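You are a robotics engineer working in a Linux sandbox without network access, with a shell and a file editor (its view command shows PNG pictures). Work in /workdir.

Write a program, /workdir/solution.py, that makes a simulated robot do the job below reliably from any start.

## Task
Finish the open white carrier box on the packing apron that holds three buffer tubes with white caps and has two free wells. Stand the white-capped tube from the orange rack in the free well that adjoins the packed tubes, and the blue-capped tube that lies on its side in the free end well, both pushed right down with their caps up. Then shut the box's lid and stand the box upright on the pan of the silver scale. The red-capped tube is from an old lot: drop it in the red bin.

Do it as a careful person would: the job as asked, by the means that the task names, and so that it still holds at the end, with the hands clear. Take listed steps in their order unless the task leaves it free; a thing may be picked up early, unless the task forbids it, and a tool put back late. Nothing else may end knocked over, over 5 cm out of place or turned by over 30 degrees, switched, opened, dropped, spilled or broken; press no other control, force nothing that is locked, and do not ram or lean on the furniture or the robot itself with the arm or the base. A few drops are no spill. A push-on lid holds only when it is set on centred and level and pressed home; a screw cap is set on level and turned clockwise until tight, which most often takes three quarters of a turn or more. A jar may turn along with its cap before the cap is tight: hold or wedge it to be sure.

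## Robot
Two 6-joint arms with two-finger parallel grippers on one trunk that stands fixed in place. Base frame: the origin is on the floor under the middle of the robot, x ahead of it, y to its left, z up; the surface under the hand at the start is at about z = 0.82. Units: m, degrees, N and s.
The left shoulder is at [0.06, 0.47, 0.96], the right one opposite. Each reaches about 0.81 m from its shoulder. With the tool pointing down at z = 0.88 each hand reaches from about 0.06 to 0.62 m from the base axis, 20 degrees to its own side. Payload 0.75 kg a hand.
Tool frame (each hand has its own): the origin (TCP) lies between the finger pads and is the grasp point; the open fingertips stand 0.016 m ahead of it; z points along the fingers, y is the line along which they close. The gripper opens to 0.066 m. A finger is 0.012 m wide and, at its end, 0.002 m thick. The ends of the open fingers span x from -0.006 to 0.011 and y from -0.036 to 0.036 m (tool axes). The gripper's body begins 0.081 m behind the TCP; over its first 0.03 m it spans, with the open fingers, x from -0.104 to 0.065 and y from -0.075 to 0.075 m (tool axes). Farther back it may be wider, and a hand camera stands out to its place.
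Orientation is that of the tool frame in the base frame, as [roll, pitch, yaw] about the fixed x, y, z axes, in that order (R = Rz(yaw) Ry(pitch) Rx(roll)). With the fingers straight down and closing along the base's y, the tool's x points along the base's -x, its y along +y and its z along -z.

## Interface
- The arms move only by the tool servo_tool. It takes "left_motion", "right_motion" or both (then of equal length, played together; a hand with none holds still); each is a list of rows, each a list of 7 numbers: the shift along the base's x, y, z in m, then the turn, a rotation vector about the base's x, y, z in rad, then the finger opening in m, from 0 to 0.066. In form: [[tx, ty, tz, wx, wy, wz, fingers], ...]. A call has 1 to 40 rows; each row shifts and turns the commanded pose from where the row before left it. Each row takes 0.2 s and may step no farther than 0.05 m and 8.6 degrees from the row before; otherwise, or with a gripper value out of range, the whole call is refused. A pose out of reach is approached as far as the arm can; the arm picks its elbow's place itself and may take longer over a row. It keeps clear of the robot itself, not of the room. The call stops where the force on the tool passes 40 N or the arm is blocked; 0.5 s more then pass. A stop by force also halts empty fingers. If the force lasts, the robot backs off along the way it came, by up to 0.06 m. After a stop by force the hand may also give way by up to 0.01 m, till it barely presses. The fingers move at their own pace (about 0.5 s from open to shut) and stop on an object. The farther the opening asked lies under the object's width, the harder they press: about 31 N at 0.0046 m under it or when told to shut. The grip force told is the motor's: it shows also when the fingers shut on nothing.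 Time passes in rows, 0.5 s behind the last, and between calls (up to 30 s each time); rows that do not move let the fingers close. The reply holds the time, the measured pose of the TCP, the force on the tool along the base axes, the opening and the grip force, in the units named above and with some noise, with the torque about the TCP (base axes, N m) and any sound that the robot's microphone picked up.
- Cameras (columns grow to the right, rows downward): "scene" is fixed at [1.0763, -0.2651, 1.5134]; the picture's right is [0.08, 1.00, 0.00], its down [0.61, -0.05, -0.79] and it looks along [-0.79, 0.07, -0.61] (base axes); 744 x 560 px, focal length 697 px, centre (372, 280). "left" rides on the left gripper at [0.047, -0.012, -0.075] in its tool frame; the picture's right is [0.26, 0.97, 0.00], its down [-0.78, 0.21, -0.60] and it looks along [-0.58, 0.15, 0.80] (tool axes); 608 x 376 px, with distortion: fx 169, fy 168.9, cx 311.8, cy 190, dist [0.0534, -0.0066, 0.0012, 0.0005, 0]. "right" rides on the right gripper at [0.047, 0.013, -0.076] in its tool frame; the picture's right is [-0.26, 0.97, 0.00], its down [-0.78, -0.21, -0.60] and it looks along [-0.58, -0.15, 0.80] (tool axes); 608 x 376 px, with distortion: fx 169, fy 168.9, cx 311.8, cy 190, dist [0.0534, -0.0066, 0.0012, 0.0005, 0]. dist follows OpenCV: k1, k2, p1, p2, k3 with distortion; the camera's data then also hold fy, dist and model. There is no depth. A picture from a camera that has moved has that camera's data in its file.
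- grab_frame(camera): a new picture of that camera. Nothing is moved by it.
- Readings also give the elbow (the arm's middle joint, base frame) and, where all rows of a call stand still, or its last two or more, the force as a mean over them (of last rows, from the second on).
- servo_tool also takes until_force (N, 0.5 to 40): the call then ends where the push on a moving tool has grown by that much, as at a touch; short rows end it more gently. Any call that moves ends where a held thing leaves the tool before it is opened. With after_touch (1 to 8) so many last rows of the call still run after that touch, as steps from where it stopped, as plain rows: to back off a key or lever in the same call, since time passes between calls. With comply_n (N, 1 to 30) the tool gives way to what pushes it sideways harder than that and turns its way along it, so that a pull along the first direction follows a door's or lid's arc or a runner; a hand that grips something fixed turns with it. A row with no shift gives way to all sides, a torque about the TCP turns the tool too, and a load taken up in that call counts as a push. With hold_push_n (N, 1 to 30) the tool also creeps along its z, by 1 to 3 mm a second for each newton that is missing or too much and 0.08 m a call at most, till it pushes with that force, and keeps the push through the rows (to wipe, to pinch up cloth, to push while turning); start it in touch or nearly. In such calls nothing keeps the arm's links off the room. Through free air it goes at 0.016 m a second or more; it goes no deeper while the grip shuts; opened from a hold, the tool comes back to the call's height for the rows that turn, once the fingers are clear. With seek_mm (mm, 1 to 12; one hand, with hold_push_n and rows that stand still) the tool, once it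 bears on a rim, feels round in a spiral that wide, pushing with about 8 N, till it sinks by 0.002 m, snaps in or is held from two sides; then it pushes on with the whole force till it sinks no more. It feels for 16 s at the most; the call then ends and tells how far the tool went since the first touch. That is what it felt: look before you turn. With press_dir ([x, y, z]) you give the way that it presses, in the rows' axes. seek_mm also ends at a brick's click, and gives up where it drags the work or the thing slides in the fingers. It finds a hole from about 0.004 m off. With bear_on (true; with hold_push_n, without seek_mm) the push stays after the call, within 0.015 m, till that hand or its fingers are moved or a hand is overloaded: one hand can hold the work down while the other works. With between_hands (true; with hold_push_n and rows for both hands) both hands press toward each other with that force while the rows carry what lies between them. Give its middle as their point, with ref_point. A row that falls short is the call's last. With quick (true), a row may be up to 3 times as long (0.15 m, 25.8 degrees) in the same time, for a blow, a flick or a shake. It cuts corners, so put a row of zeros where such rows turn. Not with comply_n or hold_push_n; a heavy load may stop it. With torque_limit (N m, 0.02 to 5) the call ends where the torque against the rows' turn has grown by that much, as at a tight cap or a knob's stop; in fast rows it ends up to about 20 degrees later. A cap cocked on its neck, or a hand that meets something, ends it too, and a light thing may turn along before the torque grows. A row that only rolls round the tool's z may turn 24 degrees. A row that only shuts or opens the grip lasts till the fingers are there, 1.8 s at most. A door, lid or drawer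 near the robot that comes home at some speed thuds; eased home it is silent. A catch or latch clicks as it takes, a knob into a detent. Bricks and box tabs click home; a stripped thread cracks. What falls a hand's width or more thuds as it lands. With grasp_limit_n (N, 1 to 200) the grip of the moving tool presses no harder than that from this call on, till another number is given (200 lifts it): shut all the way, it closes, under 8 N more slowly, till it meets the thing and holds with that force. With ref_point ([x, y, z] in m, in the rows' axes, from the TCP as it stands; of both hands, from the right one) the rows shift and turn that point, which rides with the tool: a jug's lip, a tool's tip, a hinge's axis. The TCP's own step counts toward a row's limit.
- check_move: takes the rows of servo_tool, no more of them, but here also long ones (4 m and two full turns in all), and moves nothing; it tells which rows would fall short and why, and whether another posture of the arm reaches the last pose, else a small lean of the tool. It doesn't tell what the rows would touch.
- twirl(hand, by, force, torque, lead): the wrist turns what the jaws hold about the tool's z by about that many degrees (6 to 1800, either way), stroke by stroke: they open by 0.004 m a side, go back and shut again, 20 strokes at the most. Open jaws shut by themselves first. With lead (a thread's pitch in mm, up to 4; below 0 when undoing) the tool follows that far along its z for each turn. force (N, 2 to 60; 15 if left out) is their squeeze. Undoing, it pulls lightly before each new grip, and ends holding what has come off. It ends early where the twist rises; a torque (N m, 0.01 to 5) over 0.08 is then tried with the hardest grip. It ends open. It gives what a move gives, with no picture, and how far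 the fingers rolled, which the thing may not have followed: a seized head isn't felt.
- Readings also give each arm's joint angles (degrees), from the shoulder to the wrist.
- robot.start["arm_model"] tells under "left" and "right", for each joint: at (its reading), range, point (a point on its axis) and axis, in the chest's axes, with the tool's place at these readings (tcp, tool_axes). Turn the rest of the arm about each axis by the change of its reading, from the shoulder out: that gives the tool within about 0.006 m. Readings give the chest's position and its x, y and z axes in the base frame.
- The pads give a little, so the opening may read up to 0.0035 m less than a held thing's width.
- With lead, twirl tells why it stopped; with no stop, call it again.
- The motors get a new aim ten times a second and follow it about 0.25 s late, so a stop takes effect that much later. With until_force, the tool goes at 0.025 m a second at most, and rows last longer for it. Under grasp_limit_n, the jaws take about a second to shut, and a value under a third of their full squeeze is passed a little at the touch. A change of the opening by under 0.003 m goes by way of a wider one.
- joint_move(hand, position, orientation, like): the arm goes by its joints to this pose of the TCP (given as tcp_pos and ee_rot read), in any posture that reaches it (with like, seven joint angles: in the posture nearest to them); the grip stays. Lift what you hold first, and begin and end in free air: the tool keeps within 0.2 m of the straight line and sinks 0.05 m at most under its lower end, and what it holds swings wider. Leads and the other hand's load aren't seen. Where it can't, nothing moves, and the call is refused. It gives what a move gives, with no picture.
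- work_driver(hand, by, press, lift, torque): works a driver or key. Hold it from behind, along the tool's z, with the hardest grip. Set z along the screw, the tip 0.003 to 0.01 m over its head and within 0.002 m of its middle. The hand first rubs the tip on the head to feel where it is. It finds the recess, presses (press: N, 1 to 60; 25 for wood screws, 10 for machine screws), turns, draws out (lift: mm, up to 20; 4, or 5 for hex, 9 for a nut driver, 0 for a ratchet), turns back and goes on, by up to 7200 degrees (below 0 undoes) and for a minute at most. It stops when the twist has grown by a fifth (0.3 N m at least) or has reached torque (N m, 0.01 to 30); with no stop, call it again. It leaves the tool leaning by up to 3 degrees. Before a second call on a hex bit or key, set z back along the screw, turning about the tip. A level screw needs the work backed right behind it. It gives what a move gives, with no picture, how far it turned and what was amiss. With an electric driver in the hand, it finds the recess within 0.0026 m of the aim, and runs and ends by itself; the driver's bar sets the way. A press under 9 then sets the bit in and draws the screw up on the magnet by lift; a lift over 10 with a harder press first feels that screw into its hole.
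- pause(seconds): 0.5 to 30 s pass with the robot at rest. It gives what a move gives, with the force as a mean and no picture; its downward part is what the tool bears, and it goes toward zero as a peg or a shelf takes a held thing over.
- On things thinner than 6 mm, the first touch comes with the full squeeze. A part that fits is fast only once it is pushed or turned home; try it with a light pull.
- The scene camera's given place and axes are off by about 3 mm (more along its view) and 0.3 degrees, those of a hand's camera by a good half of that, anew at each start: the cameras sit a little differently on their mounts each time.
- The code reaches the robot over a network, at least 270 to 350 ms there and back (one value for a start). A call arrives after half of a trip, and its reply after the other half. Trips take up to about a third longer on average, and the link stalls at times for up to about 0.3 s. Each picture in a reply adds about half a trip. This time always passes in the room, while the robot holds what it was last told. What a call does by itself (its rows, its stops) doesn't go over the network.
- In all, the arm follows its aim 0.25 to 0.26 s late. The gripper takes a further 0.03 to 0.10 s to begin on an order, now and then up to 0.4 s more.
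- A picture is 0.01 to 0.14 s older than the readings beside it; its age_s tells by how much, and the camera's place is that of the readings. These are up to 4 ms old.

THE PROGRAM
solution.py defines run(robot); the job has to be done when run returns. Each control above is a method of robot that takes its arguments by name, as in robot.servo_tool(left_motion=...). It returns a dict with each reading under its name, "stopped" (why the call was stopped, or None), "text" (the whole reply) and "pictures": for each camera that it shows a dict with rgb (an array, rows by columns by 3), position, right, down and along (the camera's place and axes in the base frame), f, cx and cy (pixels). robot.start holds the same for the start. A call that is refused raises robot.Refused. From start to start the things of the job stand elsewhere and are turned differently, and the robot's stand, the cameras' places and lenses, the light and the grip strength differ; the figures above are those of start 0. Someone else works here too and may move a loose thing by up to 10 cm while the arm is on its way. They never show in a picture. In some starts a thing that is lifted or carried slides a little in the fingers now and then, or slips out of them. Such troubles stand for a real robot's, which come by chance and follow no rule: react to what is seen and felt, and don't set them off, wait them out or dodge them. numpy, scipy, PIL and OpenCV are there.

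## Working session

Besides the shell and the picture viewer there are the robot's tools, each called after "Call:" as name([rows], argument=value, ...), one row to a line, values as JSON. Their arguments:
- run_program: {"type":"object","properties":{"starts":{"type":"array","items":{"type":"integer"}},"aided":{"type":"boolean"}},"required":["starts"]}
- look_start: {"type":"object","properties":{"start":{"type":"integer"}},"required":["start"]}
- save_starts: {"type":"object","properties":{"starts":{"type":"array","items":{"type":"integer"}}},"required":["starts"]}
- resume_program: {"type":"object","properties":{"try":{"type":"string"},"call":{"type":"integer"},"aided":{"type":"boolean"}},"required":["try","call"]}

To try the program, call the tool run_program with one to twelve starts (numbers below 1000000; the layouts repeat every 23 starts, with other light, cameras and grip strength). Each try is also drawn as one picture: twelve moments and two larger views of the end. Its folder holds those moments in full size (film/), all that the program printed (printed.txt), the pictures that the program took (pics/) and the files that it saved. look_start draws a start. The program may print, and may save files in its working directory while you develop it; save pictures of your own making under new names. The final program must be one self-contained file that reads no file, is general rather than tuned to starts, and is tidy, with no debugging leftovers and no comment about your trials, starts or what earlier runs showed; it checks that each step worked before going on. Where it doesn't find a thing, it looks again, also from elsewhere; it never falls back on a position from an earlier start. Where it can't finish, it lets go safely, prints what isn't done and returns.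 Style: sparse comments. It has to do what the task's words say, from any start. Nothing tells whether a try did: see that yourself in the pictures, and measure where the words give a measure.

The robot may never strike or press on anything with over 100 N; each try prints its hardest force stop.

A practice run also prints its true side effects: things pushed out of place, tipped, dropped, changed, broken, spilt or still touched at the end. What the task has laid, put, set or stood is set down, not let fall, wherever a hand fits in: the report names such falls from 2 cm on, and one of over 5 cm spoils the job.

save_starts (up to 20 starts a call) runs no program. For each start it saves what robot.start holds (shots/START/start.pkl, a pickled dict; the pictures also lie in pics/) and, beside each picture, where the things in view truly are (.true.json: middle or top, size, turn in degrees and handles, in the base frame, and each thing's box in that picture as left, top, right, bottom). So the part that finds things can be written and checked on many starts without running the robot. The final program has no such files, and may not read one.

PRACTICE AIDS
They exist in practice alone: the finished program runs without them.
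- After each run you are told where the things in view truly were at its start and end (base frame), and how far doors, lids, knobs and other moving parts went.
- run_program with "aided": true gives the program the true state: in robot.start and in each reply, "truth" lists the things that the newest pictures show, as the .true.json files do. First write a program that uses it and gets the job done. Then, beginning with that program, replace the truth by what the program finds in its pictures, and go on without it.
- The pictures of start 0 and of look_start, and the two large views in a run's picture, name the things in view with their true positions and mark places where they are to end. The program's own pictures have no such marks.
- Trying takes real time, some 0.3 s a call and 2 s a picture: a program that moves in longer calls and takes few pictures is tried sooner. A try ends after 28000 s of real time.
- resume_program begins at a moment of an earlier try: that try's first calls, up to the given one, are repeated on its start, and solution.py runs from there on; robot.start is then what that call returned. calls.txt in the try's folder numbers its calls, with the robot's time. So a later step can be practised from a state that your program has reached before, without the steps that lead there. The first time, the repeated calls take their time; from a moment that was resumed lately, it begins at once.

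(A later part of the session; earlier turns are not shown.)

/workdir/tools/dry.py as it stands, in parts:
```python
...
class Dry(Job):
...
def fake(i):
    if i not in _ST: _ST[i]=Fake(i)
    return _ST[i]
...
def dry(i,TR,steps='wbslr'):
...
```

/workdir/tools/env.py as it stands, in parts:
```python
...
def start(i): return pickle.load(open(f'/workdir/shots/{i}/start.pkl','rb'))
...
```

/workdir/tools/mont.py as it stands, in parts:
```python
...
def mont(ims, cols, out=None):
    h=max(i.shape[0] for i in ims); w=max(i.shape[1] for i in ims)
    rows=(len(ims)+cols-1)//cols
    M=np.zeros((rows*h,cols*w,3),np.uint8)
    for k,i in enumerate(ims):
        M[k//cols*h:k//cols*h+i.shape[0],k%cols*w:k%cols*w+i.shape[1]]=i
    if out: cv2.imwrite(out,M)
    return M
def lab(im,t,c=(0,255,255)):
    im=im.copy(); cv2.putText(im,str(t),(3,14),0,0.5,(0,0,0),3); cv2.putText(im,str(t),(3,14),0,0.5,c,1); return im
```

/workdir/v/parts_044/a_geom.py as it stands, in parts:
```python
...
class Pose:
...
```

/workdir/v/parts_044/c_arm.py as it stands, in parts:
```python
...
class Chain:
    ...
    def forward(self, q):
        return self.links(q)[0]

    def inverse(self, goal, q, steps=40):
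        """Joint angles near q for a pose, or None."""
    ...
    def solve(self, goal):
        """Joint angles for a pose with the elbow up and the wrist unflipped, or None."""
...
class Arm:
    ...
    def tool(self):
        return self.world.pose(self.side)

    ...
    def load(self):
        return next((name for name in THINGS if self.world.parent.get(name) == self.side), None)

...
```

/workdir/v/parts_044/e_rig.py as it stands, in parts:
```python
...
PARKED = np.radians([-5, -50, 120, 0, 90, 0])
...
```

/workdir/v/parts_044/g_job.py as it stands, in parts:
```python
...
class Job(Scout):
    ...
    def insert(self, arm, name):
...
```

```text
truly, at the end (base frame, m): fourth well of the carrier box in dial pocket 3 top [0.368, -0.165, 0.84], turned 90.0 degrees; last well of the carrier box in dial pocket 3 top [0.368, -0.15, 0.84], turned 90.0 degrees; box lid middle [0.371, -0.18, 0.889], turned to -0.0 degrees (shut 0.0, open 115.0); carrier box middle [0.368, -0.18, 0.863], turned 90.0 degrees; check scale pan top [0.368, -0.18, 0.838], turned -90.0 degrees; red-capped old-lot tube middle [0.337, -0.414, 0.83], turned -68.0 degrees; reject bin middle [0.346, -0.411, 0.855], turned -79.0 degrees; print button middle [0.513, -0.565, 0.9], slid to -0.0 (shut 0.0, open 0.004); check scale tare button middle [0.292, -0.225, 0.839], slid to -0.0 (shut 0.0, open 0.002); printer lid middle [0.591, -0.535, 0.902], turned to -0.0 degrees (shut 0.0, open 105.0); label printer middle [0.551, -0.535, 0.857], turned -90.0 degrees; check scale middle [0.35, -0.18, 0.829], turned -90.0 degrees
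truly, parts that move: box lid turns from 0 (shut) to 115 (open) degrees: 120 at the start, 120 to 120 on the way, 120 at the end; check scale tare button slides from 0 (shut) to 2 (open) mm: -0 at the start, -0 to -0 on the way, -0 at the end; box lid turns from 0 (shut) to 115 (open) degrees: 120 at the start, 120 to 120 on the way, 120 at the end; print button slides from 0 (shut) to 4 (open) mm: -0 at the start, -0 to -0 on the way, -0 at the end; top drawer slides from 0 (shut) to 340 (open) mm: 0 at the start, 0 to 0 on the way, 0 at the end; check button slides from 0 (shut) to 4 (open) mm: -0 at the start, -0 to -0 on the way, -0 at the end; box lid turns from 0 (shut) to 115 (open) degrees: 120 at the start, -0 to 120.1 on the way, -0 at the end; printer lid turns from 0 (shut) to 105 (open) degrees: -0 at the start, -0 to -0 on the way, -0 at the end

start 136: the program ran to its end; ended at 432 s after 182 calls; force stops 0; side effects: none; picture: runs/044_start136/film.png
truly, at the start (base frame, m): packed small tube middle [0.636, -0.062, 0.846], turned -90.0 degrees; fourth well of the carrier box in dial pocket 3 top [0.4, 0.115, 0.822], turned -90.0 degrees; loose small tube middle [0.433, -0.023, 0.826], turned 0.0 degrees; last well of the carrier box in dial pocket 3 top [0.4, 0.1, 0.822], turned -90.0 degrees; box lid middle [0.417, 0.13, 0.883], turned to 120.0 degrees (shut 0.0, open 115.0); carrier box middle [0.4, 0.13, 0.845], turned -90.0 degrees; check scale pan top [0.368, -0.13, 0.838], turned -90.0 degrees; red-capped old-lot tube middle [0.53, -0.281, 0.83], turned -101.0 degrees; reject bin middle [0.325, -0.33, 0.855], turned 140.0 degrees; check scale tare button middle [0.292, -0.175, 0.839], slid to -0.0 (shut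 0.0, open 0.002); check scale middle [0.35, -0.13, 0.829], turned -90.0 degrees; packed small tube middle [0.4, 0.13, 0.845], turned -16.0 degrees; packed small tube middle [0.4, 0.145, 0.845], turned -53.0 degrees; packed small tube middle [0.4, 0.16, 0.845], turned -90.0 degrees; box lid middle [0.567, 0.05, 0.889], turned to 120.0 degrees (shut 0.0, open 115.0); carrier box middle [0.55, 0.05, 0.851], turned -90.0 degrees
truly, at the end (base frame, m): fourth well of the carrier box in dial pocket 3 top [0.369, -0.145, 0.84], turned -81.0 degrees; last well of the carrier box in dial pocket 3 top [0.371, -0.16, 0.84], turned -81.0 degrees; box lid middle [0.365, -0.13, 0.889], turned to -0.0 degrees (shut 0.0, open 115.0); carrier box middle [0.367, -0.13, 0.863], turned -81.0 degrees; check scale pan top [0.368, -0.13, 0.838], turned -90.0 degrees; red-capped old-lot tube middle [0.329, -0.345, 0.83], turned -68.0 degrees; reject bin middle [0.325, -0.33, 0.855], turned 140.0 degrees; print button middle [0.513, -0.515, 0.9], slid to -0.0 (shut 0.0, open 0.004); index button middle [0.546, 0.513, 0.895], slid to -0.0 (shut 0.0, open 0.004); check button middle [0.546, 0.448, 0.895], slid to -0.0 (shut 0.0, open 0.004); reset button middle [0.546, 0.577, 0.895], slid to -0.0 (shut 0.0, open 0.004); emergency stop button middle [0.55, 0.641, 0.916], slid to 0.0 (shut 0.0, open 0.007); check scale tare button middle [0.292, -0.175, 0.839], slid to -0.0 (shut 0.0, open 0.002); printer lid middle [0.591, -0.485, 0.902], turned to -0.0 degrees (shut 0.0, open 105.0); label printer middle [0.551, -0.485, 0.857], turned -90.0 degrees
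truly, parts that move: box lid turns from 0 (shut) to 115 (open) degrees: 120 at the start, 120 to 120 on the way, 120 at the end; check scale tare button slides from 0 (shut) to 2 (open) mm: -0 at the start, -0 to -0 on the way, -0 at the end; box lid turns from 0 (shut) to 115 (open) degrees: 120 at the start, 120 to 120 on the way, 120 at the end; index button slides from 0 (shut) to 4 (open) mm: -0 at the start, -0 to -0 on the way, -0 at the end; box lid turns from 0 (shut) to 115 (open) degrees: 120 at the start, -0 to 120.1 on the way, -0 at the end; print button slides from 0 (shut) to 4 (open) mm: -0 at the start, -0 to -0 on the way, -0 at the end; check button slides from 0 (shut) to 4 (open) mm: -0 at the start, -0 to -0 on the way, -0 at the end; reset button slides from 0 (shut) to 4 (open) mm: -0 at the start, -0 to -0 on the way, -0 at the end

start 137: the program ran to its end; ended at 435 s after 182 calls; force stops 0; side effects: none; picture: runs/044_start137/film.png
truly, at the start (base frame, m): packed small tube middle [0.636, -0.112, 0.846], turned -90.0 degrees; fourth well of the carrier box in dial pocket 3 top [0.4, 0.065, 0.822], turned -90.0 degrees; loose small tube middle [0.433, -0.073, 0.826], turned 0.0 degrees; last well of the carrier box in dial pocket 3 top [0.4, 0.05, 0.822], turned -90.0 degrees; box lid middle [0.417, 0.08, 0.883], turned to 120.0 degrees (shut 0.0, open 115.0); carrier box middle [0.4, 0.08, 0.845], turned -90.0 degrees; check scale pan top [0.368, -0.18, 0.838], turned -90.0 degrees; red-capped old-lot tube middle [0.53, -0.331, 0.83], turned -101.0 degrees; reject bin middle [0.275, -0.407, 0.855], turned -114.0 degrees; packed small tube middle [0.4, 0.08, 0.845], turned -16.0 degrees; packed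 small tube middle [0.4, 0.095, 0.845], turned -53.0 degrees; packed small tube middle [0.4, 0.11, 0.845], turned -90.0 degrees; check scale tare button middle [0.292, -0.225, 0.839], slid to -0.0 (shut 0.0, open 0.002); check scale middle [0.35, -0.18, 0.829], turned -90.0 degrees; box lid middle [0.567, 0.0, 0.889], turned to 120.0 degrees (shut 0.0, open 115.0); carrier box middle [0.55, 0.0, 0.851], turned -90.0 degrees
truly, at the end (base frame, m): fourth well of the carrier box in dial pocket 3 top [0.369, -0.195, 0.84], turned -90.0 degrees; last well of the carrier box in dial pocket 3 top [0.369, -0.21, 0.84], turned -90.0 degrees; box lid middle [0.367, -0.18, 0.889], turned to -0.0 degrees (shut 0.0, open 115.0); carrier box middle [0.369, -0.18, 0.863], turned -90.0 degrees; check scale pan top [0.368, -0.18, 0.838], turned -90.0 degrees; red-capped old-lot tube middle [0.269, -0.409, 0.83], turned -113.0 degrees; reject bin middle [0.275, -0.407, 0.855], turned -114.0 degrees; print button middle [0.513, -0.565, 0.9], slid to -0.0 (shut 0.0, open 0.004); check scale tare button middle [0.292, -0.225, 0.839], slid to -0.0 (shut 0.0, open 0.002); emergency stop button middle [0.55, 0.591, 0.916], slid to 0.0 (shut 0.0, open 0.007); printer lid middle [0.591, -0.535, 0.902], turned to -0.0 degrees (shut 0.0, open 105.0); label printer middle [0.551, -0.535, 0.857], turned -90.0 degrees; check scale middle [0.35, -0.18, 0.829], turned -90.0 degrees
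truly, parts that move: box lid turns from 0 (shut) to 115 (open) degrees: 120 at the start, 120 to 120 on the way, 120 at the end; check scale tare button slides from 0 (shut) to 2 (open) mm: -0 at the start, -0 to -0 on the way, -0 at the end; box lid turns from 0 (shut) to 115 (open) degrees: 120 at the start, 120 to 120 on the way, 120 at the end; index button slides from 0 (shut) to 4 (open) mm: -0 at the start, -0 to -0 on the way, -0 at the end; print button slides from 0 (shut) to 4 (open) mm: -0 at the start, -0 to -0 on the way, -0 at the end; check button slides from 0 (shut) to 4 (open) mm: -0 at the start, -0 to -0 on the way, -0 at the end; box lid turns from 0 (shut) to 115 (open) degrees: 120 at the start, -0 to 120.1 on the way, -0 at the end; reset button slides from 0 (shut) to 4 (open) mm: -0 at the start, -0 to -0 on the way, -0 at the end

start 138: the program ran to its end; ended at 435 s after 184 calls; force stops 0; side effects: none; picture: runs/044_start138/film.png
truly, at the start (base frame, m): packed small tube middle [0.636, -0.112, 0.846], turned -90.0 degrees; fourth well of the carrier box in dial pocket 3 top [0.4, 0.065, 0.822], turned -90.0 degrees; loose small tube middle [0.433, -0.073, 0.826], turned 0.0 degrees; last well of the carrier box in dial pocket 3 top [0.4, 0.05, 0.822], turned -90.0 degrees; box lid middle [0.417, 0.08, 0.883], turned to 120.0 degrees (shut 0.0, open 115.0); carrier box middle [0.4, 0.08, 0.845], turned -90.0 degrees; check scale pan top [0.368, -0.18, 0.838], turned -90.0 degrees; red-capped old-lot tube middle [0.53, -0.331, 0.83], turned -101.0 degrees; reject bin middle [0.351, -0.458, 0.855], turned 18.0 degrees; check scale middle [0.35, -0.18, 0.829], turned -90.0 degrees; check scale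 tare button middle [0.292, -0.225, 0.839], slid to -0.0 (shut 0.0, open 0.002); packed small tube middle [0.4, 0.08, 0.845], turned -16.0 degrees; packed small tube middle [0.4, 0.095, 0.845], turned -53.0 degrees; packed small tube middle [0.4, 0.11, 0.845], turned -90.0 degrees; box lid middle [0.567, 0.0, 0.889], turned to 120.0 degrees (shut 0.0, open 115.0); carrier box middle [0.55, 0.0, 0.851], turned -90.0 degrees
truly, at the end (base frame, m): fourth well of the carrier box in dial pocket 3 top [0.369, -0.166, 0.84], turned 89.0 degrees; last well of the carrier box in dial pocket 3 top [0.37, -0.151, 0.84], turned 89.0 degrees; box lid middle [0.371, -0.181, 0.889], turned to -0.0 degrees (shut 0.0, open 115.0); carrier box middle [0.369, -0.181, 0.863], turned 89.0 degrees; check scale pan top [0.368, -0.18, 0.838], turned -89.0 degrees; red-capped old-lot tube middle [0.348, -0.452, 0.83], turned -153.0 degrees; reject bin middle [0.351, -0.458, 0.855], turned 18.0 degrees; print button middle [0.513, -0.565, 0.9], slid to -0.0 (shut 0.0, open 0.004); check scale tare button middle [0.293, -0.227, 0.839], slid to -0.0 (shut 0.0, open 0.002); index button middle [0.546, 0.463, 0.895], slid to -0.0 (shut 0.0, open 0.004); reset button middle [0.546, 0.527, 0.895], slid to -0.0 (shut 0.0, open 0.004); emergency stop button middle [0.55, 0.591, 0.916], slid to 0.0 (shut 0.0, open 0.007); check button middle [0.546, 0.399, 0.895], slid to -0.0 (shut 0.0, open 0.004); printer lid middle [0.591, -0.535, 0.902], turned to -0.0 degrees (shut 0.0, open 105.0); label printer middle [0.551, -0.535, 0.857], turned -90.0 degrees; check scale middle [0.35, -0.181, 0.829], turned -89.0 degrees
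truly, parts that move: box lid turns from 0 (shut) to 115 (open) degrees: 120 at the start, 120 to 120 on the way, 120 at the end; check scale tare button slides from 0 (shut) to 2 (open) mm: -0 at the start, -0 to -0 on the way, -0 at the end; box lid turns from 0 (shut) to 115 (open) degrees: 120 at the start, 120 to 120 on the way, 120 at the end; print button slides from 0 (shut) to 4 (open) mm: -0 at the start, -0 to -0 on the way, -0 at the end; check button slides from 0 (shut) to 4 (open) mm: -0 at the start, -0 to -0 on the way, -0 at the end; index button slides from 0 (shut) to 4 (open) mm: -0 at the start, -0 to -0 on the way, -0 at the end; box lid turns from 0 (shut) to 115 (open) degrees: 120 at the start, -0 to 120.1 on the way, -0 at the end; reset button slides from 0 (shut) to 4 (open) mm: -0 at the start, -0 to -0 on the way, -0 at the end

start 139: the program ran to its end; ended at 430 s after 173 calls; force stops 0; side effects: none; picture: runs/044_start139/film.png
truly, at the start (base frame, m): packed small tube middle [0.636, -0.112, 0.846], turned -90.0 degrees; fourth well of the carrier box in dial pocket 3 top [0.4, 0.065, 0.822], turned -90.0 degrees; loose small tube middle [0.433, -0.073, 0.826], turned 0.0 degrees; last well of the carrier box in dial pocket 3 top [0.4, 0.05, 0.822], turned -90.0 degrees; box lid middle [0.417, 0.08, 0.883], turned to 120.0 degrees (shut 0.0, open 115.0); carrier box middle [0.4, 0.08, 0.845], turned -90.0 degrees; check scale pan top [0.368, -0.18, 0.838], turned -90.0 degrees; red-capped old-lot tube middle [0.53, -0.331, 0.83], turned -101.0 degrees; reject bin middle [0.326, -0.339, 0.855], turned 113.0 degrees; packed small tube middle [0.4, 0.08, 0.845], turned -16.0 degrees; packed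 small tube middle [0.4, 0.095, 0.845], turned -53.0 degrees; packed small tube middle [0.4, 0.11, 0.845], turned -90.0 degrees; check scale tare button middle [0.292, -0.225, 0.839], slid to -0.0 (shut 0.0, open 0.002); check scale middle [0.35, -0.18, 0.829], turned -90.0 degrees; box lid middle [0.567, 0.0, 0.889], turned to 120.0 degrees (shut 0.0, open 115.0); carrier box middle [0.55, 0.0, 0.851], turned -90.0 degrees
truly, at the end (base frame, m): fourth well of the carrier box in dial pocket 3 top [0.369, -0.165, 0.84], turned 90.0 degrees; last well of the carrier box in dial pocket 3 top [0.369, -0.15, 0.84], turned 90.0 degrees; box lid middle [0.372, -0.18, 0.889], turned to -0.0 degrees (shut 0.0, open 115.0); carrier box middle [0.369, -0.18, 0.863], turned 90.0 degrees; check scale pan top [0.368, -0.18, 0.838], turned -90.0 degrees; red-capped old-lot tube middle [0.323, -0.343, 0.83], turned -60.0 degrees; reject bin middle [0.326, -0.339, 0.855], turned 113.0 degrees; print button middle [0.513, -0.565, 0.9], slid to -0.0 (shut 0.0, open 0.004); check scale tare button middle [0.292, -0.225, 0.839], slid to -0.0 (shut 0.0, open 0.002); emergency stop button middle [0.55, 0.591, 0.916], slid to 0.0 (shut 0.0, open 0.007); printer lid middle [0.591, -0.535, 0.902], turned to -0.0 degrees (shut 0.0, open 105.0); label printer middle [0.551, -0.535, 0.857], turned -90.0 degrees; check scale middle [0.35, -0.18, 0.829], turned -90.0 degrees
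truly, parts that move: box lid turns from 0 (shut) to 115 (open) degrees: 120 at the start, 120 to 120 on the way, 120 at the end; check scale tare button slides from 0 (shut) to 2 (open) mm: -0 at the start, -0 to -0 on the way, -0 at the end; box lid turns from 0 (shut) to 115 (open) degrees: 120 at the start, 120 to 120 on the way, 120 at the end; box lid turns from 0 (shut) to 115 (open) degrees: 120 at the start, -0 to 120.1 on the way, -0 at the end; print button slides from 0 (shut) to 4 (open) mm: -0 at the start, -0 to -0 on the way, -0 at the end; index button slides from 0 (shut) to 4 (open) mm: -0 at the start, -0 to -0 on the way, -0 at the end; reset button slides from 0 (shut) to 4 (open) mm: -0 at the start, -0 to -0 on the way, -0 at the end; emergency stop button slides from 0 (shut) to 7 (open) mm: 0 at the start, 0 to 0 on the way, 0 at the end

start 140: the program ran to its end; ended at 401 s after 175 calls; force stops 0; side effects: none; picture: runs/044_start140/film.png
truly, at the start (base frame, m): packed small tube middle [0.636, -0.162, 0.846], turned -90.0 degrees; fourth well of the carrier box in dial pocket 3 top [0.4, 0.015, 0.822], turned -90.0 degrees; loose small tube middle [0.433, -0.123, 0.826], turned 0.0 degrees; last well of the carrier box in dial pocket 3 top [0.4, 0.0, 0.822], turned -90.0 degrees; box lid middle [0.417, 0.03, 0.883], turned to 120.0 degrees (shut 0.0, open 115.0); carrier box middle [0.4, 0.03, 0.845], turned -90.0 degrees; check scale pan top [0.368, -0.23, 0.838], turned -90.0 degrees; red-capped old-lot tube middle [0.53, -0.381, 0.83], turned -101.0 degrees; reject bin middle [0.293, -0.427, 0.855], turned 27.0 degrees; packed small tube middle [0.4, 0.03, 0.845], turned -16.0 degrees; packed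 small tube middle [0.4, 0.045, 0.845], turned -53.0 degrees; packed small tube middle [0.4, 0.06, 0.845], turned -90.0 degrees; check scale tare button middle [0.292, -0.275, 0.839], slid to -0.0 (shut 0.0, open 0.002); check scale middle [0.35, -0.23, 0.829], turned -90.0 degrees; box lid middle [0.567, -0.05, 0.889], turned to 120.0 degrees (shut 0.0, open 115.0); carrier box middle [0.55, -0.05, 0.851], turned -90.0 degrees
truly, at the end (base frame, m): fourth well of the carrier box in dial pocket 3 top [0.369, -0.213, 0.84], turned 90.0 degrees; last well of the carrier box in dial pocket 3 top [0.369, -0.198, 0.84], turned 90.0 degrees; box lid middle [0.371, -0.228, 0.889], turned to -0.0 degrees (shut 0.0, open 115.0); carrier box middle [0.369, -0.228, 0.863], turned 90.0 degrees; check scale pan top [0.368, -0.23, 0.838], turned -90.0 degrees; red-capped old-lot tube middle [0.284, -0.416, 0.83], turned -152.0 degrees; reject bin middle [0.293, -0.427, 0.855], turned 27.0 degrees; check scale tare button middle [0.292, -0.275, 0.839], slid to -0.0 (shut 0.0, open 0.002); print button middle [0.513, -0.615, 0.9], slid to -0.0 (shut 0.0, open 0.004); emergency stop button middle [0.55, 0.541, 0.916], slid to 0.0 (shut 0.0, open 0.007); reset button middle [0.546, 0.477, 0.895], slid to -0.0 (shut 0.0, open 0.004); check scale middle [0.35, -0.23, 0.829], turned -90.0 degrees; steel tray middle [0.534, -0.389, 0.828], turned -95.0 degrees; printer lid middle [0.591, -0.585, 0.902], turned to -0.0 degrees (shut 0.0, open 105.0); label printer middle [0.551, -0.585, 0.857], turned -90.0 degrees
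truly, parts that move: box lid turns from 0 (shut) to 115 (open) degrees: 120 at the start, 120 to 120 on the way, 120 at the end; check scale tare button slides from 0 (shut) to 2 (open) mm: -0 at the start, -0 to -0 on the way, -0 at the end; box lid turns from 0 (shut) to 115 (open) degrees: 120 at the start, 120 to 120 on the way, 120 at the end; reset button slides from 0 (shut) to 4 (open) mm: -0 at the start, -0 to -0 on the way, -0 at the end; index button slides from 0 (shut) to 4 (open) mm: -0 at the start, -0 to -0 on the way, -0 at the end; top drawer slides from 0 (shut) to 340 (open) mm: 0 at the start, 0 to 0 on the way, 0 at the end; box lid turns from 0 (shut) to 115 (open) degrees: 120 at the start, -0 to 120.1 on the way, -0 at the end; print button slides from 0 (shut) to 4 (open) mm: -0 at the start, -0 to -0 on the way, -0 at the end

start 141: the program ran to its end; ended at 402 s after 168 calls; force stops 0; side effects: none; picture: runs/044_start141/film.png
truly, at the start (base frame, m): packed small tube middle [0.636, -0.062, 0.846], turned -90.0 degrees; fourth well of the carrier box in dial pocket 3 top [0.4, 0.115, 0.822], turned -90.0 degrees; loose small tube middle [0.433, -0.023, 0.826], turned 0.0 degrees; last well of the carrier box in dial pocket 3 top [0.4, 0.1, 0.822], turned -90.0 degrees; box lid middle [0.417, 0.13, 0.883], turned to 120.0 degrees (shut 0.0, open 115.0); carrier box middle [0.4, 0.13, 0.845], turned -90.0 degrees; check scale pan top [0.368, -0.13, 0.838], turned -90.0 degrees; red-capped old-lot tube middle [0.53, -0.281, 0.83], turned -101.0 degrees; reject bin middle [0.298, -0.388, 0.855], turned -175.0 degrees; packed small tube middle [0.4, 0.13, 0.845], turned -16.0 degrees; check scale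 tare button middle [0.292, -0.175, 0.839], slid to -0.0 (shut 0.0, open 0.002); packed small tube middle [0.4, 0.145, 0.845], turned -53.0 degrees; packed small tube middle [0.4, 0.16, 0.845], turned -90.0 degrees; check scale middle [0.35, -0.13, 0.829], turned -90.0 degrees; box lid middle [0.567, 0.05, 0.889], turned to 120.0 degrees (shut 0.0, open 115.0); carrier box middle [0.55, 0.05, 0.851], turned -90.0 degrees
truly, at the end (base frame, m): fourth well of the carrier box in dial pocket 3 top [0.368, -0.145, 0.84], turned -81.0 degrees; last well of the carrier box in dial pocket 3 top [0.371, -0.16, 0.84], turned -81.0 degrees; box lid middle [0.364, -0.131, 0.889], turned to -0.0 degrees (shut 0.0, open 115.0); carrier box middle [0.366, -0.13, 0.863], turned -81.0 degrees; check scale pan top [0.368, -0.13, 0.838], turned -90.0 degrees; red-capped old-lot tube middle [0.296, -0.379, 0.83], turned -174.0 degrees; reject bin middle [0.298, -0.388, 0.855], turned -175.0 degrees; print button middle [0.513, -0.515, 0.9], slid to -0.0 (shut 0.0, open 0.004); index button middle [0.546, 0.513, 0.895], slid to -0.0 (shut 0.0, open 0.004); check button middle [0.546, 0.449, 0.895], slid to -0.0 (shut 0.0, open 0.004); reset button middle [0.546, 0.577, 0.895], slid to -0.0 (shut 0.0, open 0.004); check scale tare button middle [0.292, -0.175, 0.839], slid to -0.0 (shut 0.0, open 0.002); emergency stop button middle [0.55, 0.641, 0.916], slid to 0.0 (shut 0.0, open 0.007); label printer middle [0.551, -0.485, 0.857], turned -90.0 degrees; printer lid middle [0.591, -0.485, 0.902], turned to -0.0 degrees (shut 0.0, open 105.0)
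truly, parts that move: box lid turns from 0 (shut) to 115 (open) degrees: 120 at the start, 120 to 120 on the way, 120 at the end; check scale tare button slides from 0 (shut) to 2 (open) mm: -0 at the start, -0 to -0 on the way, -0 at the end; box lid turns from 0 (shut) to 115 (open) degrees: 120 at the start, 120 to 120 on the way, 120 at the end; box lid turns from 0 (shut) to 115 (open) degrees: 120 at the start, -0 to 120.1 on the way, -0 at the end; print button slides from 0 (shut) to 4 (open) mm: -0 at the start, -0 to -0 on the way, -0 at the end; index button slides from 0 (shut) to 4 (open) mm: -0 at the start, -0 to -0 on the way, -0 at the end; check button slides from 0 (shut) to 4 (open) mm: -0 at the start, -0 to -0 on the way, -0 at the end; reset button slides from 0 (shut) to 4 (open) mm: -0 at the start, -0 to -0 on the way, -0 at the end

start 143: the program ran to its end; ended at 425 s after 173 calls; force stops 0; side effects: none; picture: runs/044_start143/film.png
truly, at the start (base frame, m): packed small tube middle [0.636, -0.062, 0.846], turned -90.0 degrees; fourth well of the carrier box in dial pocket 3 top [0.4, 0.115, 0.822], turned -90.0 degrees; loose small tube middle [0.433, -0.023, 0.826], turned 0.0 degrees; last well of the carrier box in dial pocket 3 top [0.4, 0.1, 0.822], turned -90.0 degrees; box lid middle [0.417, 0.13, 0.883], turned to 120.0 degrees (shut 0.0, open 115.0); carrier box middle [0.4, 0.13, 0.845], turned -90.0 degrees; check scale pan top [0.368, -0.13, 0.838], turned -90.0 degrees; red-capped old-lot tube middle [0.53, -0.281, 0.83], turned -101.0 degrees; reject bin middle [0.274, -0.382, 0.855], turned 9.0 degrees; packed small tube middle [0.4, 0.13, 0.845], turned -16.0 degrees; packed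 small tube middle [0.4, 0.145, 0.845], turned -53.0 degrees; packed small tube middle [0.4, 0.16, 0.845], turned -90.0 degrees; shipping carton left flap middle [0.462, -0.919, 0.904], turned to 7.0 degrees (shut -90.0, open 60.0); print button middle [0.513, -0.515, 0.9], slid to -0.0 (shut 0.0, open 0.004); label printer plug middle [0.602, -0.677, 0.872], turned -90.0 degrees; label printer cord middle [0.546, -0.622, 0.831]
truly, at the end (base frame, m): fourth well of the carrier box in dial pocket 3 top [0.37, -0.145, 0.84], turned -80.0 degrees; last well of the carrier box in dial pocket 3 top [0.373, -0.16, 0.84], turned -80.0 degrees; box lid middle [0.365, -0.131, 0.889], turned to -0.0 degrees (shut 0.0, open 115.0); carrier box middle [0.367, -0.13, 0.863], turned -80.0 degrees; check scale pan top [0.368, -0.13, 0.838], turned -90.0 degrees; red-capped old-lot tube middle [0.271, -0.377, 0.83], turned 5.0 degrees; reject bin middle [0.274, -0.382, 0.855], turned 9.0 degrees; print button middle [0.513, -0.515, 0.9], slid to -0.0 (shut 0.0, open 0.004); check button middle [0.546, 0.449, 0.895], slid to -0.0 (shut 0.0, open 0.004); index button middle [0.546, 0.513, 0.895], slid to -0.0 (shut 0.0, open 0.004); emergency stop button middle [0.55, 0.641, 0.916], slid to 0.0 (shut 0.0, open 0.007); check scale tare button middle [0.292, -0.175, 0.839], slid to -0.0 (shut 0.0, open 0.002); printer lid middle [0.591, -0.485, 0.902], turned to -0.0 degrees (shut 0.0, open 105.0); label printer middle [0.551, -0.485, 0.857], turned -90.0 degrees
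truly, parts that move: box lid turns from 0 (shut) to 115 (open) degrees: 120 at the start, -0 to 120 on the way, -0 at the end; shipping carton left flap turns from -90 (shut) to 60 (open) degrees: 7 at the start, 7 to 7 on the way, 7 at the end; print button slides from 0 (shut) to 4 (open) mm: -0 at the start, -0 to -0 on the way, -0 at the end; shipping carton back flap turns from -90 (shut) to 60 (open) degrees: 4 at the start, 4 to 4 on the way, 4 at the end; printer lid turns from 0 (shut) to 105 (open) degrees: -0 at the start, -0 to -0 on the way, -0 at the end; check button slides from 0 (shut) to 4 (open) mm: -0 at the start, -0 to -0 on the way, -0 at the end; index button slides from 0 (shut) to 4 (open) mm: -0 at the start, -0 to -0 on the way, -0 at the end; reset button slides from 0 (shut) to 4 (open) mm: -0 at the start, -0 to -0 on the way, -0 at the end

start 296: the program ran to its end; ended at 454 s after 221 calls; force stops 0; side effects: none; picture: runs/044_start296/film.png
truly, at the start (base frame, m): packed small tube middle [0.636, 0.138, 0.846], turned -90.0 degrees; fourth well of the carrier box in dial pocket 3 top [0.4, 0.315, 0.822], turned -90.0 degrees; loose small tube middle [0.433, 0.177, 0.826], turned 0.0 degrees; last well of the carrier box in dial pocket 3 top [0.4, 0.3, 0.822], turned -90.0 degrees; box lid middle [0.417, 0.33, 0.883], turned to 120.0 degrees (shut 0.0, open 115.0); carrier box middle [0.4, 0.33, 0.845], turned -90.0 degrees; check scale pan top [0.368, 0.07, 0.838], turned -90.0 degrees; red-capped old-lot tube middle [0.53, -0.081, 0.83], turned -101.0 degrees; reject bin middle [0.303, -0.179, 0.855], turned 35.0 degrees; print button middle [0.513, -0.315, 0.9], slid to -0.0 (shut 0.0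, open 0.004); packed small tube middle [0.4, 0.33, 0.845], turned -16.0 degrees; packed small tube middle [0.4, 0.345, 0.845], turned -53.0 degrees; packed small tube middle [0.4, 0.36, 0.845], turned -90.0 degrees; label printer plug middle [0.602, -0.477, 0.872], turned -90.0 degrees; label printer cord middle [0.546, -0.422, 0.831]; shipping carton left flap middle [0.462, -0.719, 0.904], turned to 7.0 degrees (shut -90.0, open 60.0)
truly, at the end (base frame, m): fourth well of the carrier box in dial pocket 3 top [0.367, 0.053, 0.84], turned -90.0 degrees; last well of the carrier box in dial pocket 3 top [0.367, 0.038, 0.84], turned -90.0 degrees; box lid middle [0.365, 0.068, 0.889], turned to -0.0 degrees (shut 0.0, open 115.0); carrier box middle [0.367, 0.068, 0.863], turned -90.0 degrees; check scale pan top [0.368, 0.07, 0.838], turned -90.0 degrees; red-capped old-lot tube middle [0.265, -0.165, 0.83], turned -154.0 degrees; reject bin middle [0.303, -0.179, 0.855], turned 35.0 degrees; shipping carton left flap middle [0.462, -0.719, 0.904], turned to 7.0 degrees (shut -90.0, open 60.0); print button middle [0.513, -0.315, 0.9], slid to -0.0 (shut 0.0, open 0.004); shipping carton front flap middle [0.415, -0.797, 0.909], turned to 6.0 degrees (shut -90.0, open 60.0); check button middle [0.546, 0.649, 0.895], slid to -0.0 (shut 0.0, open 0.004); label printer cord middle [0.546, -0.422, 0.831]; label printer plug middle [0.602, -0.477, 0.872], turned -90.0 degrees
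truly, parts that move: box lid turns from 0 (shut) to 115 (open) degrees: 120 at the start, -0 to 120.1 on the way, -0 at the end; print button slides from 0 (shut) to 4 (open) mm: -0 at the start, -0 to -0 on the way, -0 at the end; shipping carton left flap turns from -90 (shut) to 60 (open) degrees: 7 at the start, 7 to 7 on the way, 7 at the end; box lid turns from 0 (shut) to 115 (open) degrees: 120 at the start, 120 to 120.1 on the way, 120.1 at the end; box lid turns from 0 (shut) to 115 (open) degrees: 120 at the start, 120 to 120 on the way, 120 at the end; check scale tare button slides from 0 (shut) to 2 (open) mm: -0 at the start, -0 to -0 on the way, -0 at the end; top drawer slides from 0 (shut) to 340 (open) mm: 0 at the start, 0 to 0 on the way, 0 at the end; box lid turns from 0 (shut) to 115 (open) degrees: 120 at the start, 120 to 120.2 on the way, 120.2 at the end
```

View /workdir/runs/044_start132/film.png

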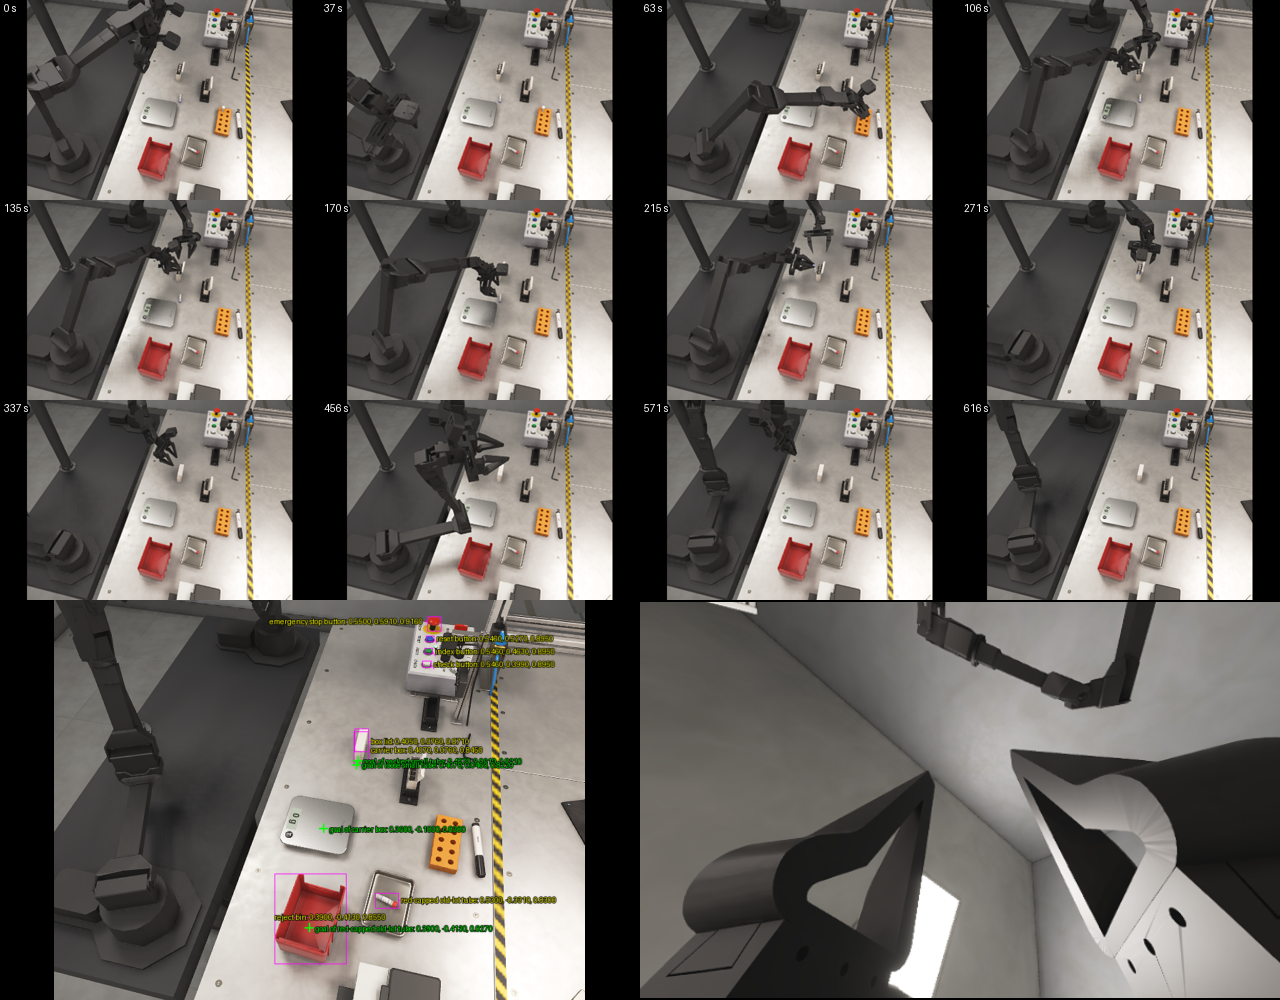

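```bash
cd /workdir && awk '$1>=125{printf "%s:%s%s ", $1,$2,substr($4,1,1)}' runs/044_start132/calls.txt; echo; ls runs/044_start132/pics | grep png | tail -48 | paste -sd' '; ls runs/044_start273/pics | grep png | tail -4; cat tools/mont.py; cat runs/044_start132/pics/$(ls runs/044_start132/pics | grep json | tail -1)
```

```text
125:293.0s 126:295.1s 127:297.3s 128:300.0s 129:302.4s 130:305.1s 131:307.6s 132:310.1s 133:313.0s 134:313.4g 135:316.6s 136:317.0g 137:319.5s 138:321.3s 139:324.0s 140:326.6s 141:330.7s 142:336.7s 143:337.1g 144:345.1s 145:347.3s 146:348.8s 147:349.1g 148:352.8s 149:359.5s 150:359.9g 151:368.9s 152:371.4s 153:373.9s 154:374.3g 155:384.8s 156:394.0s 157:398.3s 158:399.4s 159:399.8g 160:401.3s 161:402.4s 162:409.1s 163:409.5g 164:417.9s 165:419.0s 166:421.5s 167:421.9g 168:432.2s 169:433.5s 170:434.9s 171:436.3s 172:436.7g 173:439.6s 174:441.3s 175:448.1s 176:448.4g 177:456.3s 178:457.4s 179:459.9s 180:460.2g 181:470.3s 182:472.0s 183:473.5s 184:474.6s 185:475.0g 186:477.3s 187:484.0s 188:484.4g 189:492.9s 190:494.0s 191:496.4s 192:496.9g 193:507.0s 194:514.0s 195:515.1s 196:519.2s 197:519.6g 198:523.5s 199:530.3s 200:530.7g 201:539.3s 202:541.9s 203:542.3g 204:552.4s 205:554.3s 206:560.4s 207:560.7g 208:562.7s 209:564.2s 210:570.9s 211:571.3g 212:579.8s 213:581.2s 214:583.7s 215:584.1g 216:594.0s 217:596.0s 218:597.6s 219:598.6s 220:599.0g 221:600.8s 222:601.9s 223:602.3g 224:605.1s 225:606.6s 226:606.9g 227:609.9s 228:610.9s 229:611.4g 230:613.8s 231:614.9s 232:615.2g 
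087_right.png 090_right.png 093_right.png 095_right.png 101_right.png 103_right.png 106_right.png 108_left.png 110_left.png 112_right.png 114_left.png 115_right.png 117_left.png 118_right.png 122_left.png 123_right.png 127_left.png 128_right.png 137_left.png 141_left.png 143_left.png 145_left.png 164_left.png 166_left.png 175_left.png 179_right.png 183_left.png 187_left.png 193_right.png 198_left.png 202_left.png 208_right.png 212_left.png 217_left.png 222_right.png 226_left.png 230_left.png 236_right.png 239_left.png 243_left.png 247_right.png 252_left.png 256_left.png 261_right.png 265_scene.png 268_right.png 271_right.png 274_scene.png
214_right.png
216_right.png
217_scene.png
221_right.png
import sys, cv2, numpy as np
def mont(ims, cols, out=None):
    h=max(i.shape[0] for i in ims); w=max(i.shape[1] for i in ims)
    rows=(len(ims)+cols-1)//cols
    M=np.zeros((rows*h,cols*w,3),np.uint8)
    for k,i in enumerate(ims):
        M[k//cols*h:k//cols*h+i.shape[0],k%cols*w:k%cols*w+i.shape[1]]=i
    if out: cv2.imwrite(out,M)
    return M
def lab(im,t,c=(0,255,255)):
    im=im.copy(); cv2.putText(im,str(t),(3,14),0,0.5,(0,0,0),3); cv2.putText(im,str(t),(3,14),0,0.5,c,1); return im
{"position": [0.4789, -0.7143, 1.6763], "right": [0.975, 0.2222, 0.0], "down": [0.1778, -0.7805, -0.5993], "along": [-0.1331, 0.5843, -0.8005], "f": 599.6, "cx": 372.0, "cy": 280.0, "age_s": 0.021}
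```

```bash
cd /workdir && python - <<'EOF'
import json,glob,sys,cv2,numpy as np
sys.path.insert(0,'tools')
from mont import *
ims=[]
for f in sorted(glob.glob('runs/044_start132/pics/*.json')):
    n=f.split('/')[-1][:-5]
    if int(n[:3])>=164:
        j=json.load(open(f)); print(n,j['position'],j['along'],j['right'])
        if int(n[:3])<=222 and int(n[:3])>=175: ims.append(lab(cv2.resize(cv2.imread(f[:-4]+'png'),(400,247)),n))
ims.append(lab(cv2.resize(cv2.imread('runs/044_start273/pics/221_right.png'),(400,247)),'start 273 last'))
mont(ims,4,'v/s132.png')
EOF
python - <<'EOF'
import pickle,numpy as np
s=pickle.load(open('/workdir/shots/17/start.pkl','rb'))
print(s['arm_model']['right']['range'])
EOF
```

```text
164_left [0.3952, 0.1221, 0.9846] [0.1129, -0.5807, -0.8063] [0.9801, 0.1984, -0.0056]
166_left [0.3922, 0.1215, 0.9799] [0.131, -0.5846, -0.8006] [0.9801, 0.198, 0.0158]
175_left [0.2785, 0.0811, 0.9478] [0.9892, 0.0146, -0.1461] [-0.0471, 0.9739, -0.2221]
179_right [-0.0395, -0.4117, 1.1309] [0.9754, -0.1685, 0.1416] [0.1064, 0.9241, 0.3669]
183_left [0.1769, 0.0816, 0.9706] [0.9885, 0.0179, -0.1503] [-0.0482, 0.9785, -0.2007]
187_left [0.2791, 0.0803, 0.9355] [0.9895, 0.0125, -0.1436] [-0.0433, 0.976, -0.2134]
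193_right [0.5288, -0.3348, 1.298] [0.9609, -0.2453, -0.128] [0.2765, 0.8318, 0.4812]
198_left [0.1771, 0.0811, 0.9716] [0.9896, 0.0143, -0.143] [-0.0429, 0.9791, -0.1989]
202_left [0.2793, 0.0804, 0.9353] [0.9898, 0.0183, -0.1415] [-0.0484, 0.9759, -0.213]
208_right [0.527, -0.3397, 1.3001] [0.9592, -0.2532, -0.1257] [0.2821, 0.8297, 0.4817]
212_left [0.1781, 0.0808, 0.9718] [0.9894, 0.0168, -0.1437] [-0.0453, 0.9792, -0.1979]
217_left [0.2792, 0.0799, 0.9344] [0.9897, 0.0164, -0.1421] [-0.0467, 0.9762, -0.212]
222_right [0.3171, -0.2689, 1.2802] [0.8687, 0.14, 0.4751] [-0.4144, 0.7305, 0.5428]
226_left [0.1762, 0.0808, 0.9718] [0.9896, 0.0146, -0.1437] [-0.0427, 0.9798, -0.1953]
230_left [0.2767, 0.081, 0.9346] [0.99, 0.018, -0.1399] [-0.0478, 0.9759, -0.2131]
236_right [0.099, -0.0544, 1.4076] [0.0914, 0.9867, 0.1349] [-0.1673, 0.1488, -0.9746]
239_left [0.1784, 0.0802, 0.9718] [0.9899, 0.02, -0.1403] [-0.0481, 0.9785, -0.2001]
243_left [0.2778, 0.0794, 0.9356] [0.9902, 0.0136, -0.1391] [-0.0437, 0.9755, -0.2157]
247_right [-0.0403, 0.0585, 1.2197] [-0.4925, 0.579, 0.6498] [-0.7977, -0.0015, -0.6032]
252_left [0.1794, 0.0813, 0.9728] [0.9899, 0.0222, -0.1401] [-0.0497, 0.9794, -0.1961]
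256_left [0.2766, 0.0802, 0.9356] [0.9895, 0.0146, -0.144] [-0.0448, 0.9769, -0.2087]
261_right [-0.019, 0.034, 1.2304] [-0.436, 0.6384, 0.6344] [-0.8375, -0.03, -0.5455]
265_scene [0.4789, -0.7143, 1.6763] [-0.1331, 0.5843, -0.8005] [0.975, 0.2222, 0.0]
268_right [-0.0231, 0.068, 1.2092] [-0.4008, 0.6279, 0.6672] [-0.8671, -0.0245, -0.4976]
271_right [-0.0238, 0.0694, 1.2096] [-0.3938, 0.6199, 0.6787] [-0.8718, -0.0178, -0.4897]
274_scene [0.4789, -0.7143, 1.6763] [-0.1331, 0.5843, -0.8005] [0.975, 0.2222, 0.0]
[[-175.0, 175.0], [-104.0, 70.0], [0.0, 0.0], [2.0, 178.0], [-175.0, 175.0], [-105.0, 126.0], [-175.0, 175.0]]
```

View /workdir/v/s132.png

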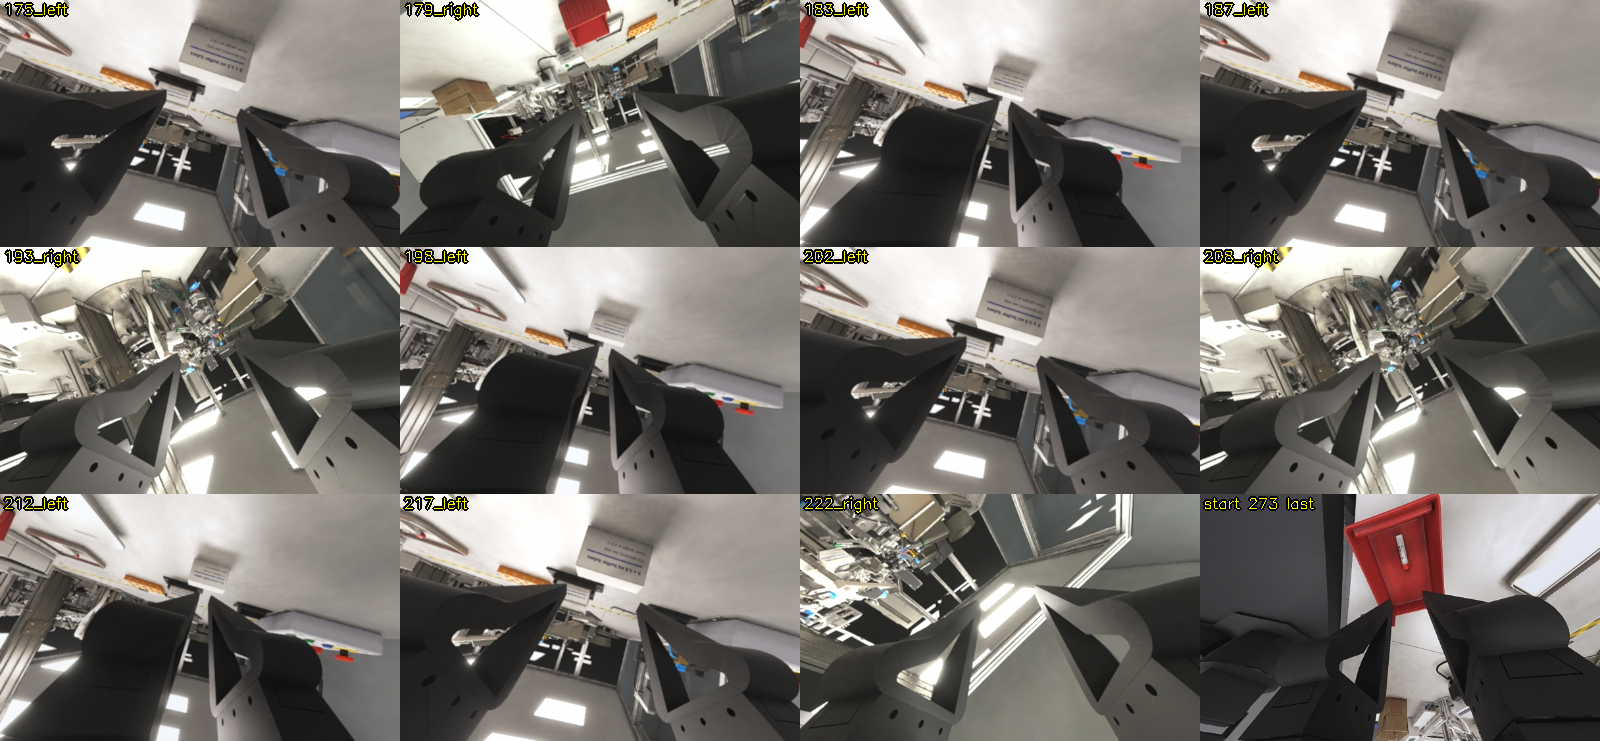

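Call:
save_starts(starts=[132])

```text
shots/132: start.pkl, pics/000_scene.true.json, pics/000_right.true.json, pics/000_left.true.json
```

```bash
cd /workdir && cat > t17.py <<'EOF'
exec(open('/workdir/tools/dry.py').read().split("if __name__=='__main__'")[0])
job=Dry(fake(132)); arm=job.arms['right']; q=None
for f in sorted(glob.glob('runs/044_start132/pics/*right.json')):
    j=json.load(open(f)); n=f.split('/')[-1][:3]
    if int(n)>200 or int(n)<60: continue
    cam=Pose(j['position'],Rotation.from_matrix(np.array([j['right'],j['down'],j['along']]).T).as_matrix()); tool=cam@arm.mount.inv
    s=arm.chain.solve(tool); q=s if s is not None else arm.chain.inverse(tool,q if q is not None else PARKED,200)
    print(n,tool.p.round(3),None if q is None else np.degrees(q).round())
print('parked',arm.chain.forward(PARKED).p,(arm.chain.forward(PARKED)@arm.mount).p)
EOF
python t17.py; awk '$1>=84 && $1<=125{printf "%s:%s%s ", $1,$2,substr($4,1,1)}' runs/044_start132/calls.txt; ls runs/044_start132/film
```

```text
064 [0.394 0.06  0.912] [ 69.  38.  78. -69.  41.  97.]
068 [0.395 0.061 0.913] [ 69.  39.  78. -69.  40.  98.]
074 [0.399 0.066 0.903] [ 68.  42.  70. -55.  45.  81.]
087 [ 0.413 -0.077  0.896] [ 56.  26.  91. -32.  45.  74.]
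090 [ 0.438 -0.106  0.891] [ 40.  34.  74.  11.  67. 121.]
093 [ 0.437 -0.1    0.859] [ 40.  37.  75.  12.  62. 119.]
095 [ 0.436 -0.098  0.842] [ 41.  38.  76.  13.  60. 119.]
101 [ 0.439 -0.097  0.863] [ 41.  36.  75.  12.  62. 119.]
103 [0.359 0.047 0.961] [ 79.  46.  74. -92.  75. 128.]
106 [0.36  0.045 0.941] [ 79.  48.  73. -93.  76. 129.]
112 [0.364 0.046 0.931] [ 78.  49.  73. -93.  75. 130.]
115 [0.387 0.047 0.929] [ 76.  49.  71. -90.  71. 126.]
118 [0.388 0.048 0.916] [ 76.  50.  71. -90.  71. 127.]
123 [0.387 0.047 0.908] [ 76.  51.  71. -91.  71. 128.]
128 [0.389 0.052 0.899] [ 75.  52.  67. -85.  69. 118.]
179 [ 0.048 -0.425  1.137] [171. -31. 126. -23. 147. 164.]
193 [ 0.614 -0.354  1.281] [193. -57.  17.  -5. 271. 207.]
parked [ 0.2181 -0.4839  1.1134] [ 0.1505 -0.4649  1.1682]
84:211.4s 85:211.8g 86:214.2s 87:214.6g 88:215.2g 89:219.0s 90:219.3g 91:219.9g 92:223.2s 93:223.6g 94:224.2g 95:226.9s 96:228.8s 97:229.2g 98:229.8g 99:233.2s 100:234.8s 101:237.3s 102:237.7g 103:238.3g 104:241.6s 105:243.3s 106:245.9s 107:255.8s 108:258.9s 109:264.5s 110:264.9g 111:266.5s 112:270.9s 113:271.4g 114:274.0s 115:274.4g 116:277.4s 117:277.8g 118:280.9s 119:282.7s 120:284.6s 121:286.1s 122:287.8s 123:289.4s 124:290.9s 125:293.0s 00_0s.png
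01_37s.png
02_63s.png
03_106s.png
04_135s.png
05_170s.png
06_215s.png
07_271s.png
08_337s.png
09_456s.png
10_571s.png
11_616s.png
```

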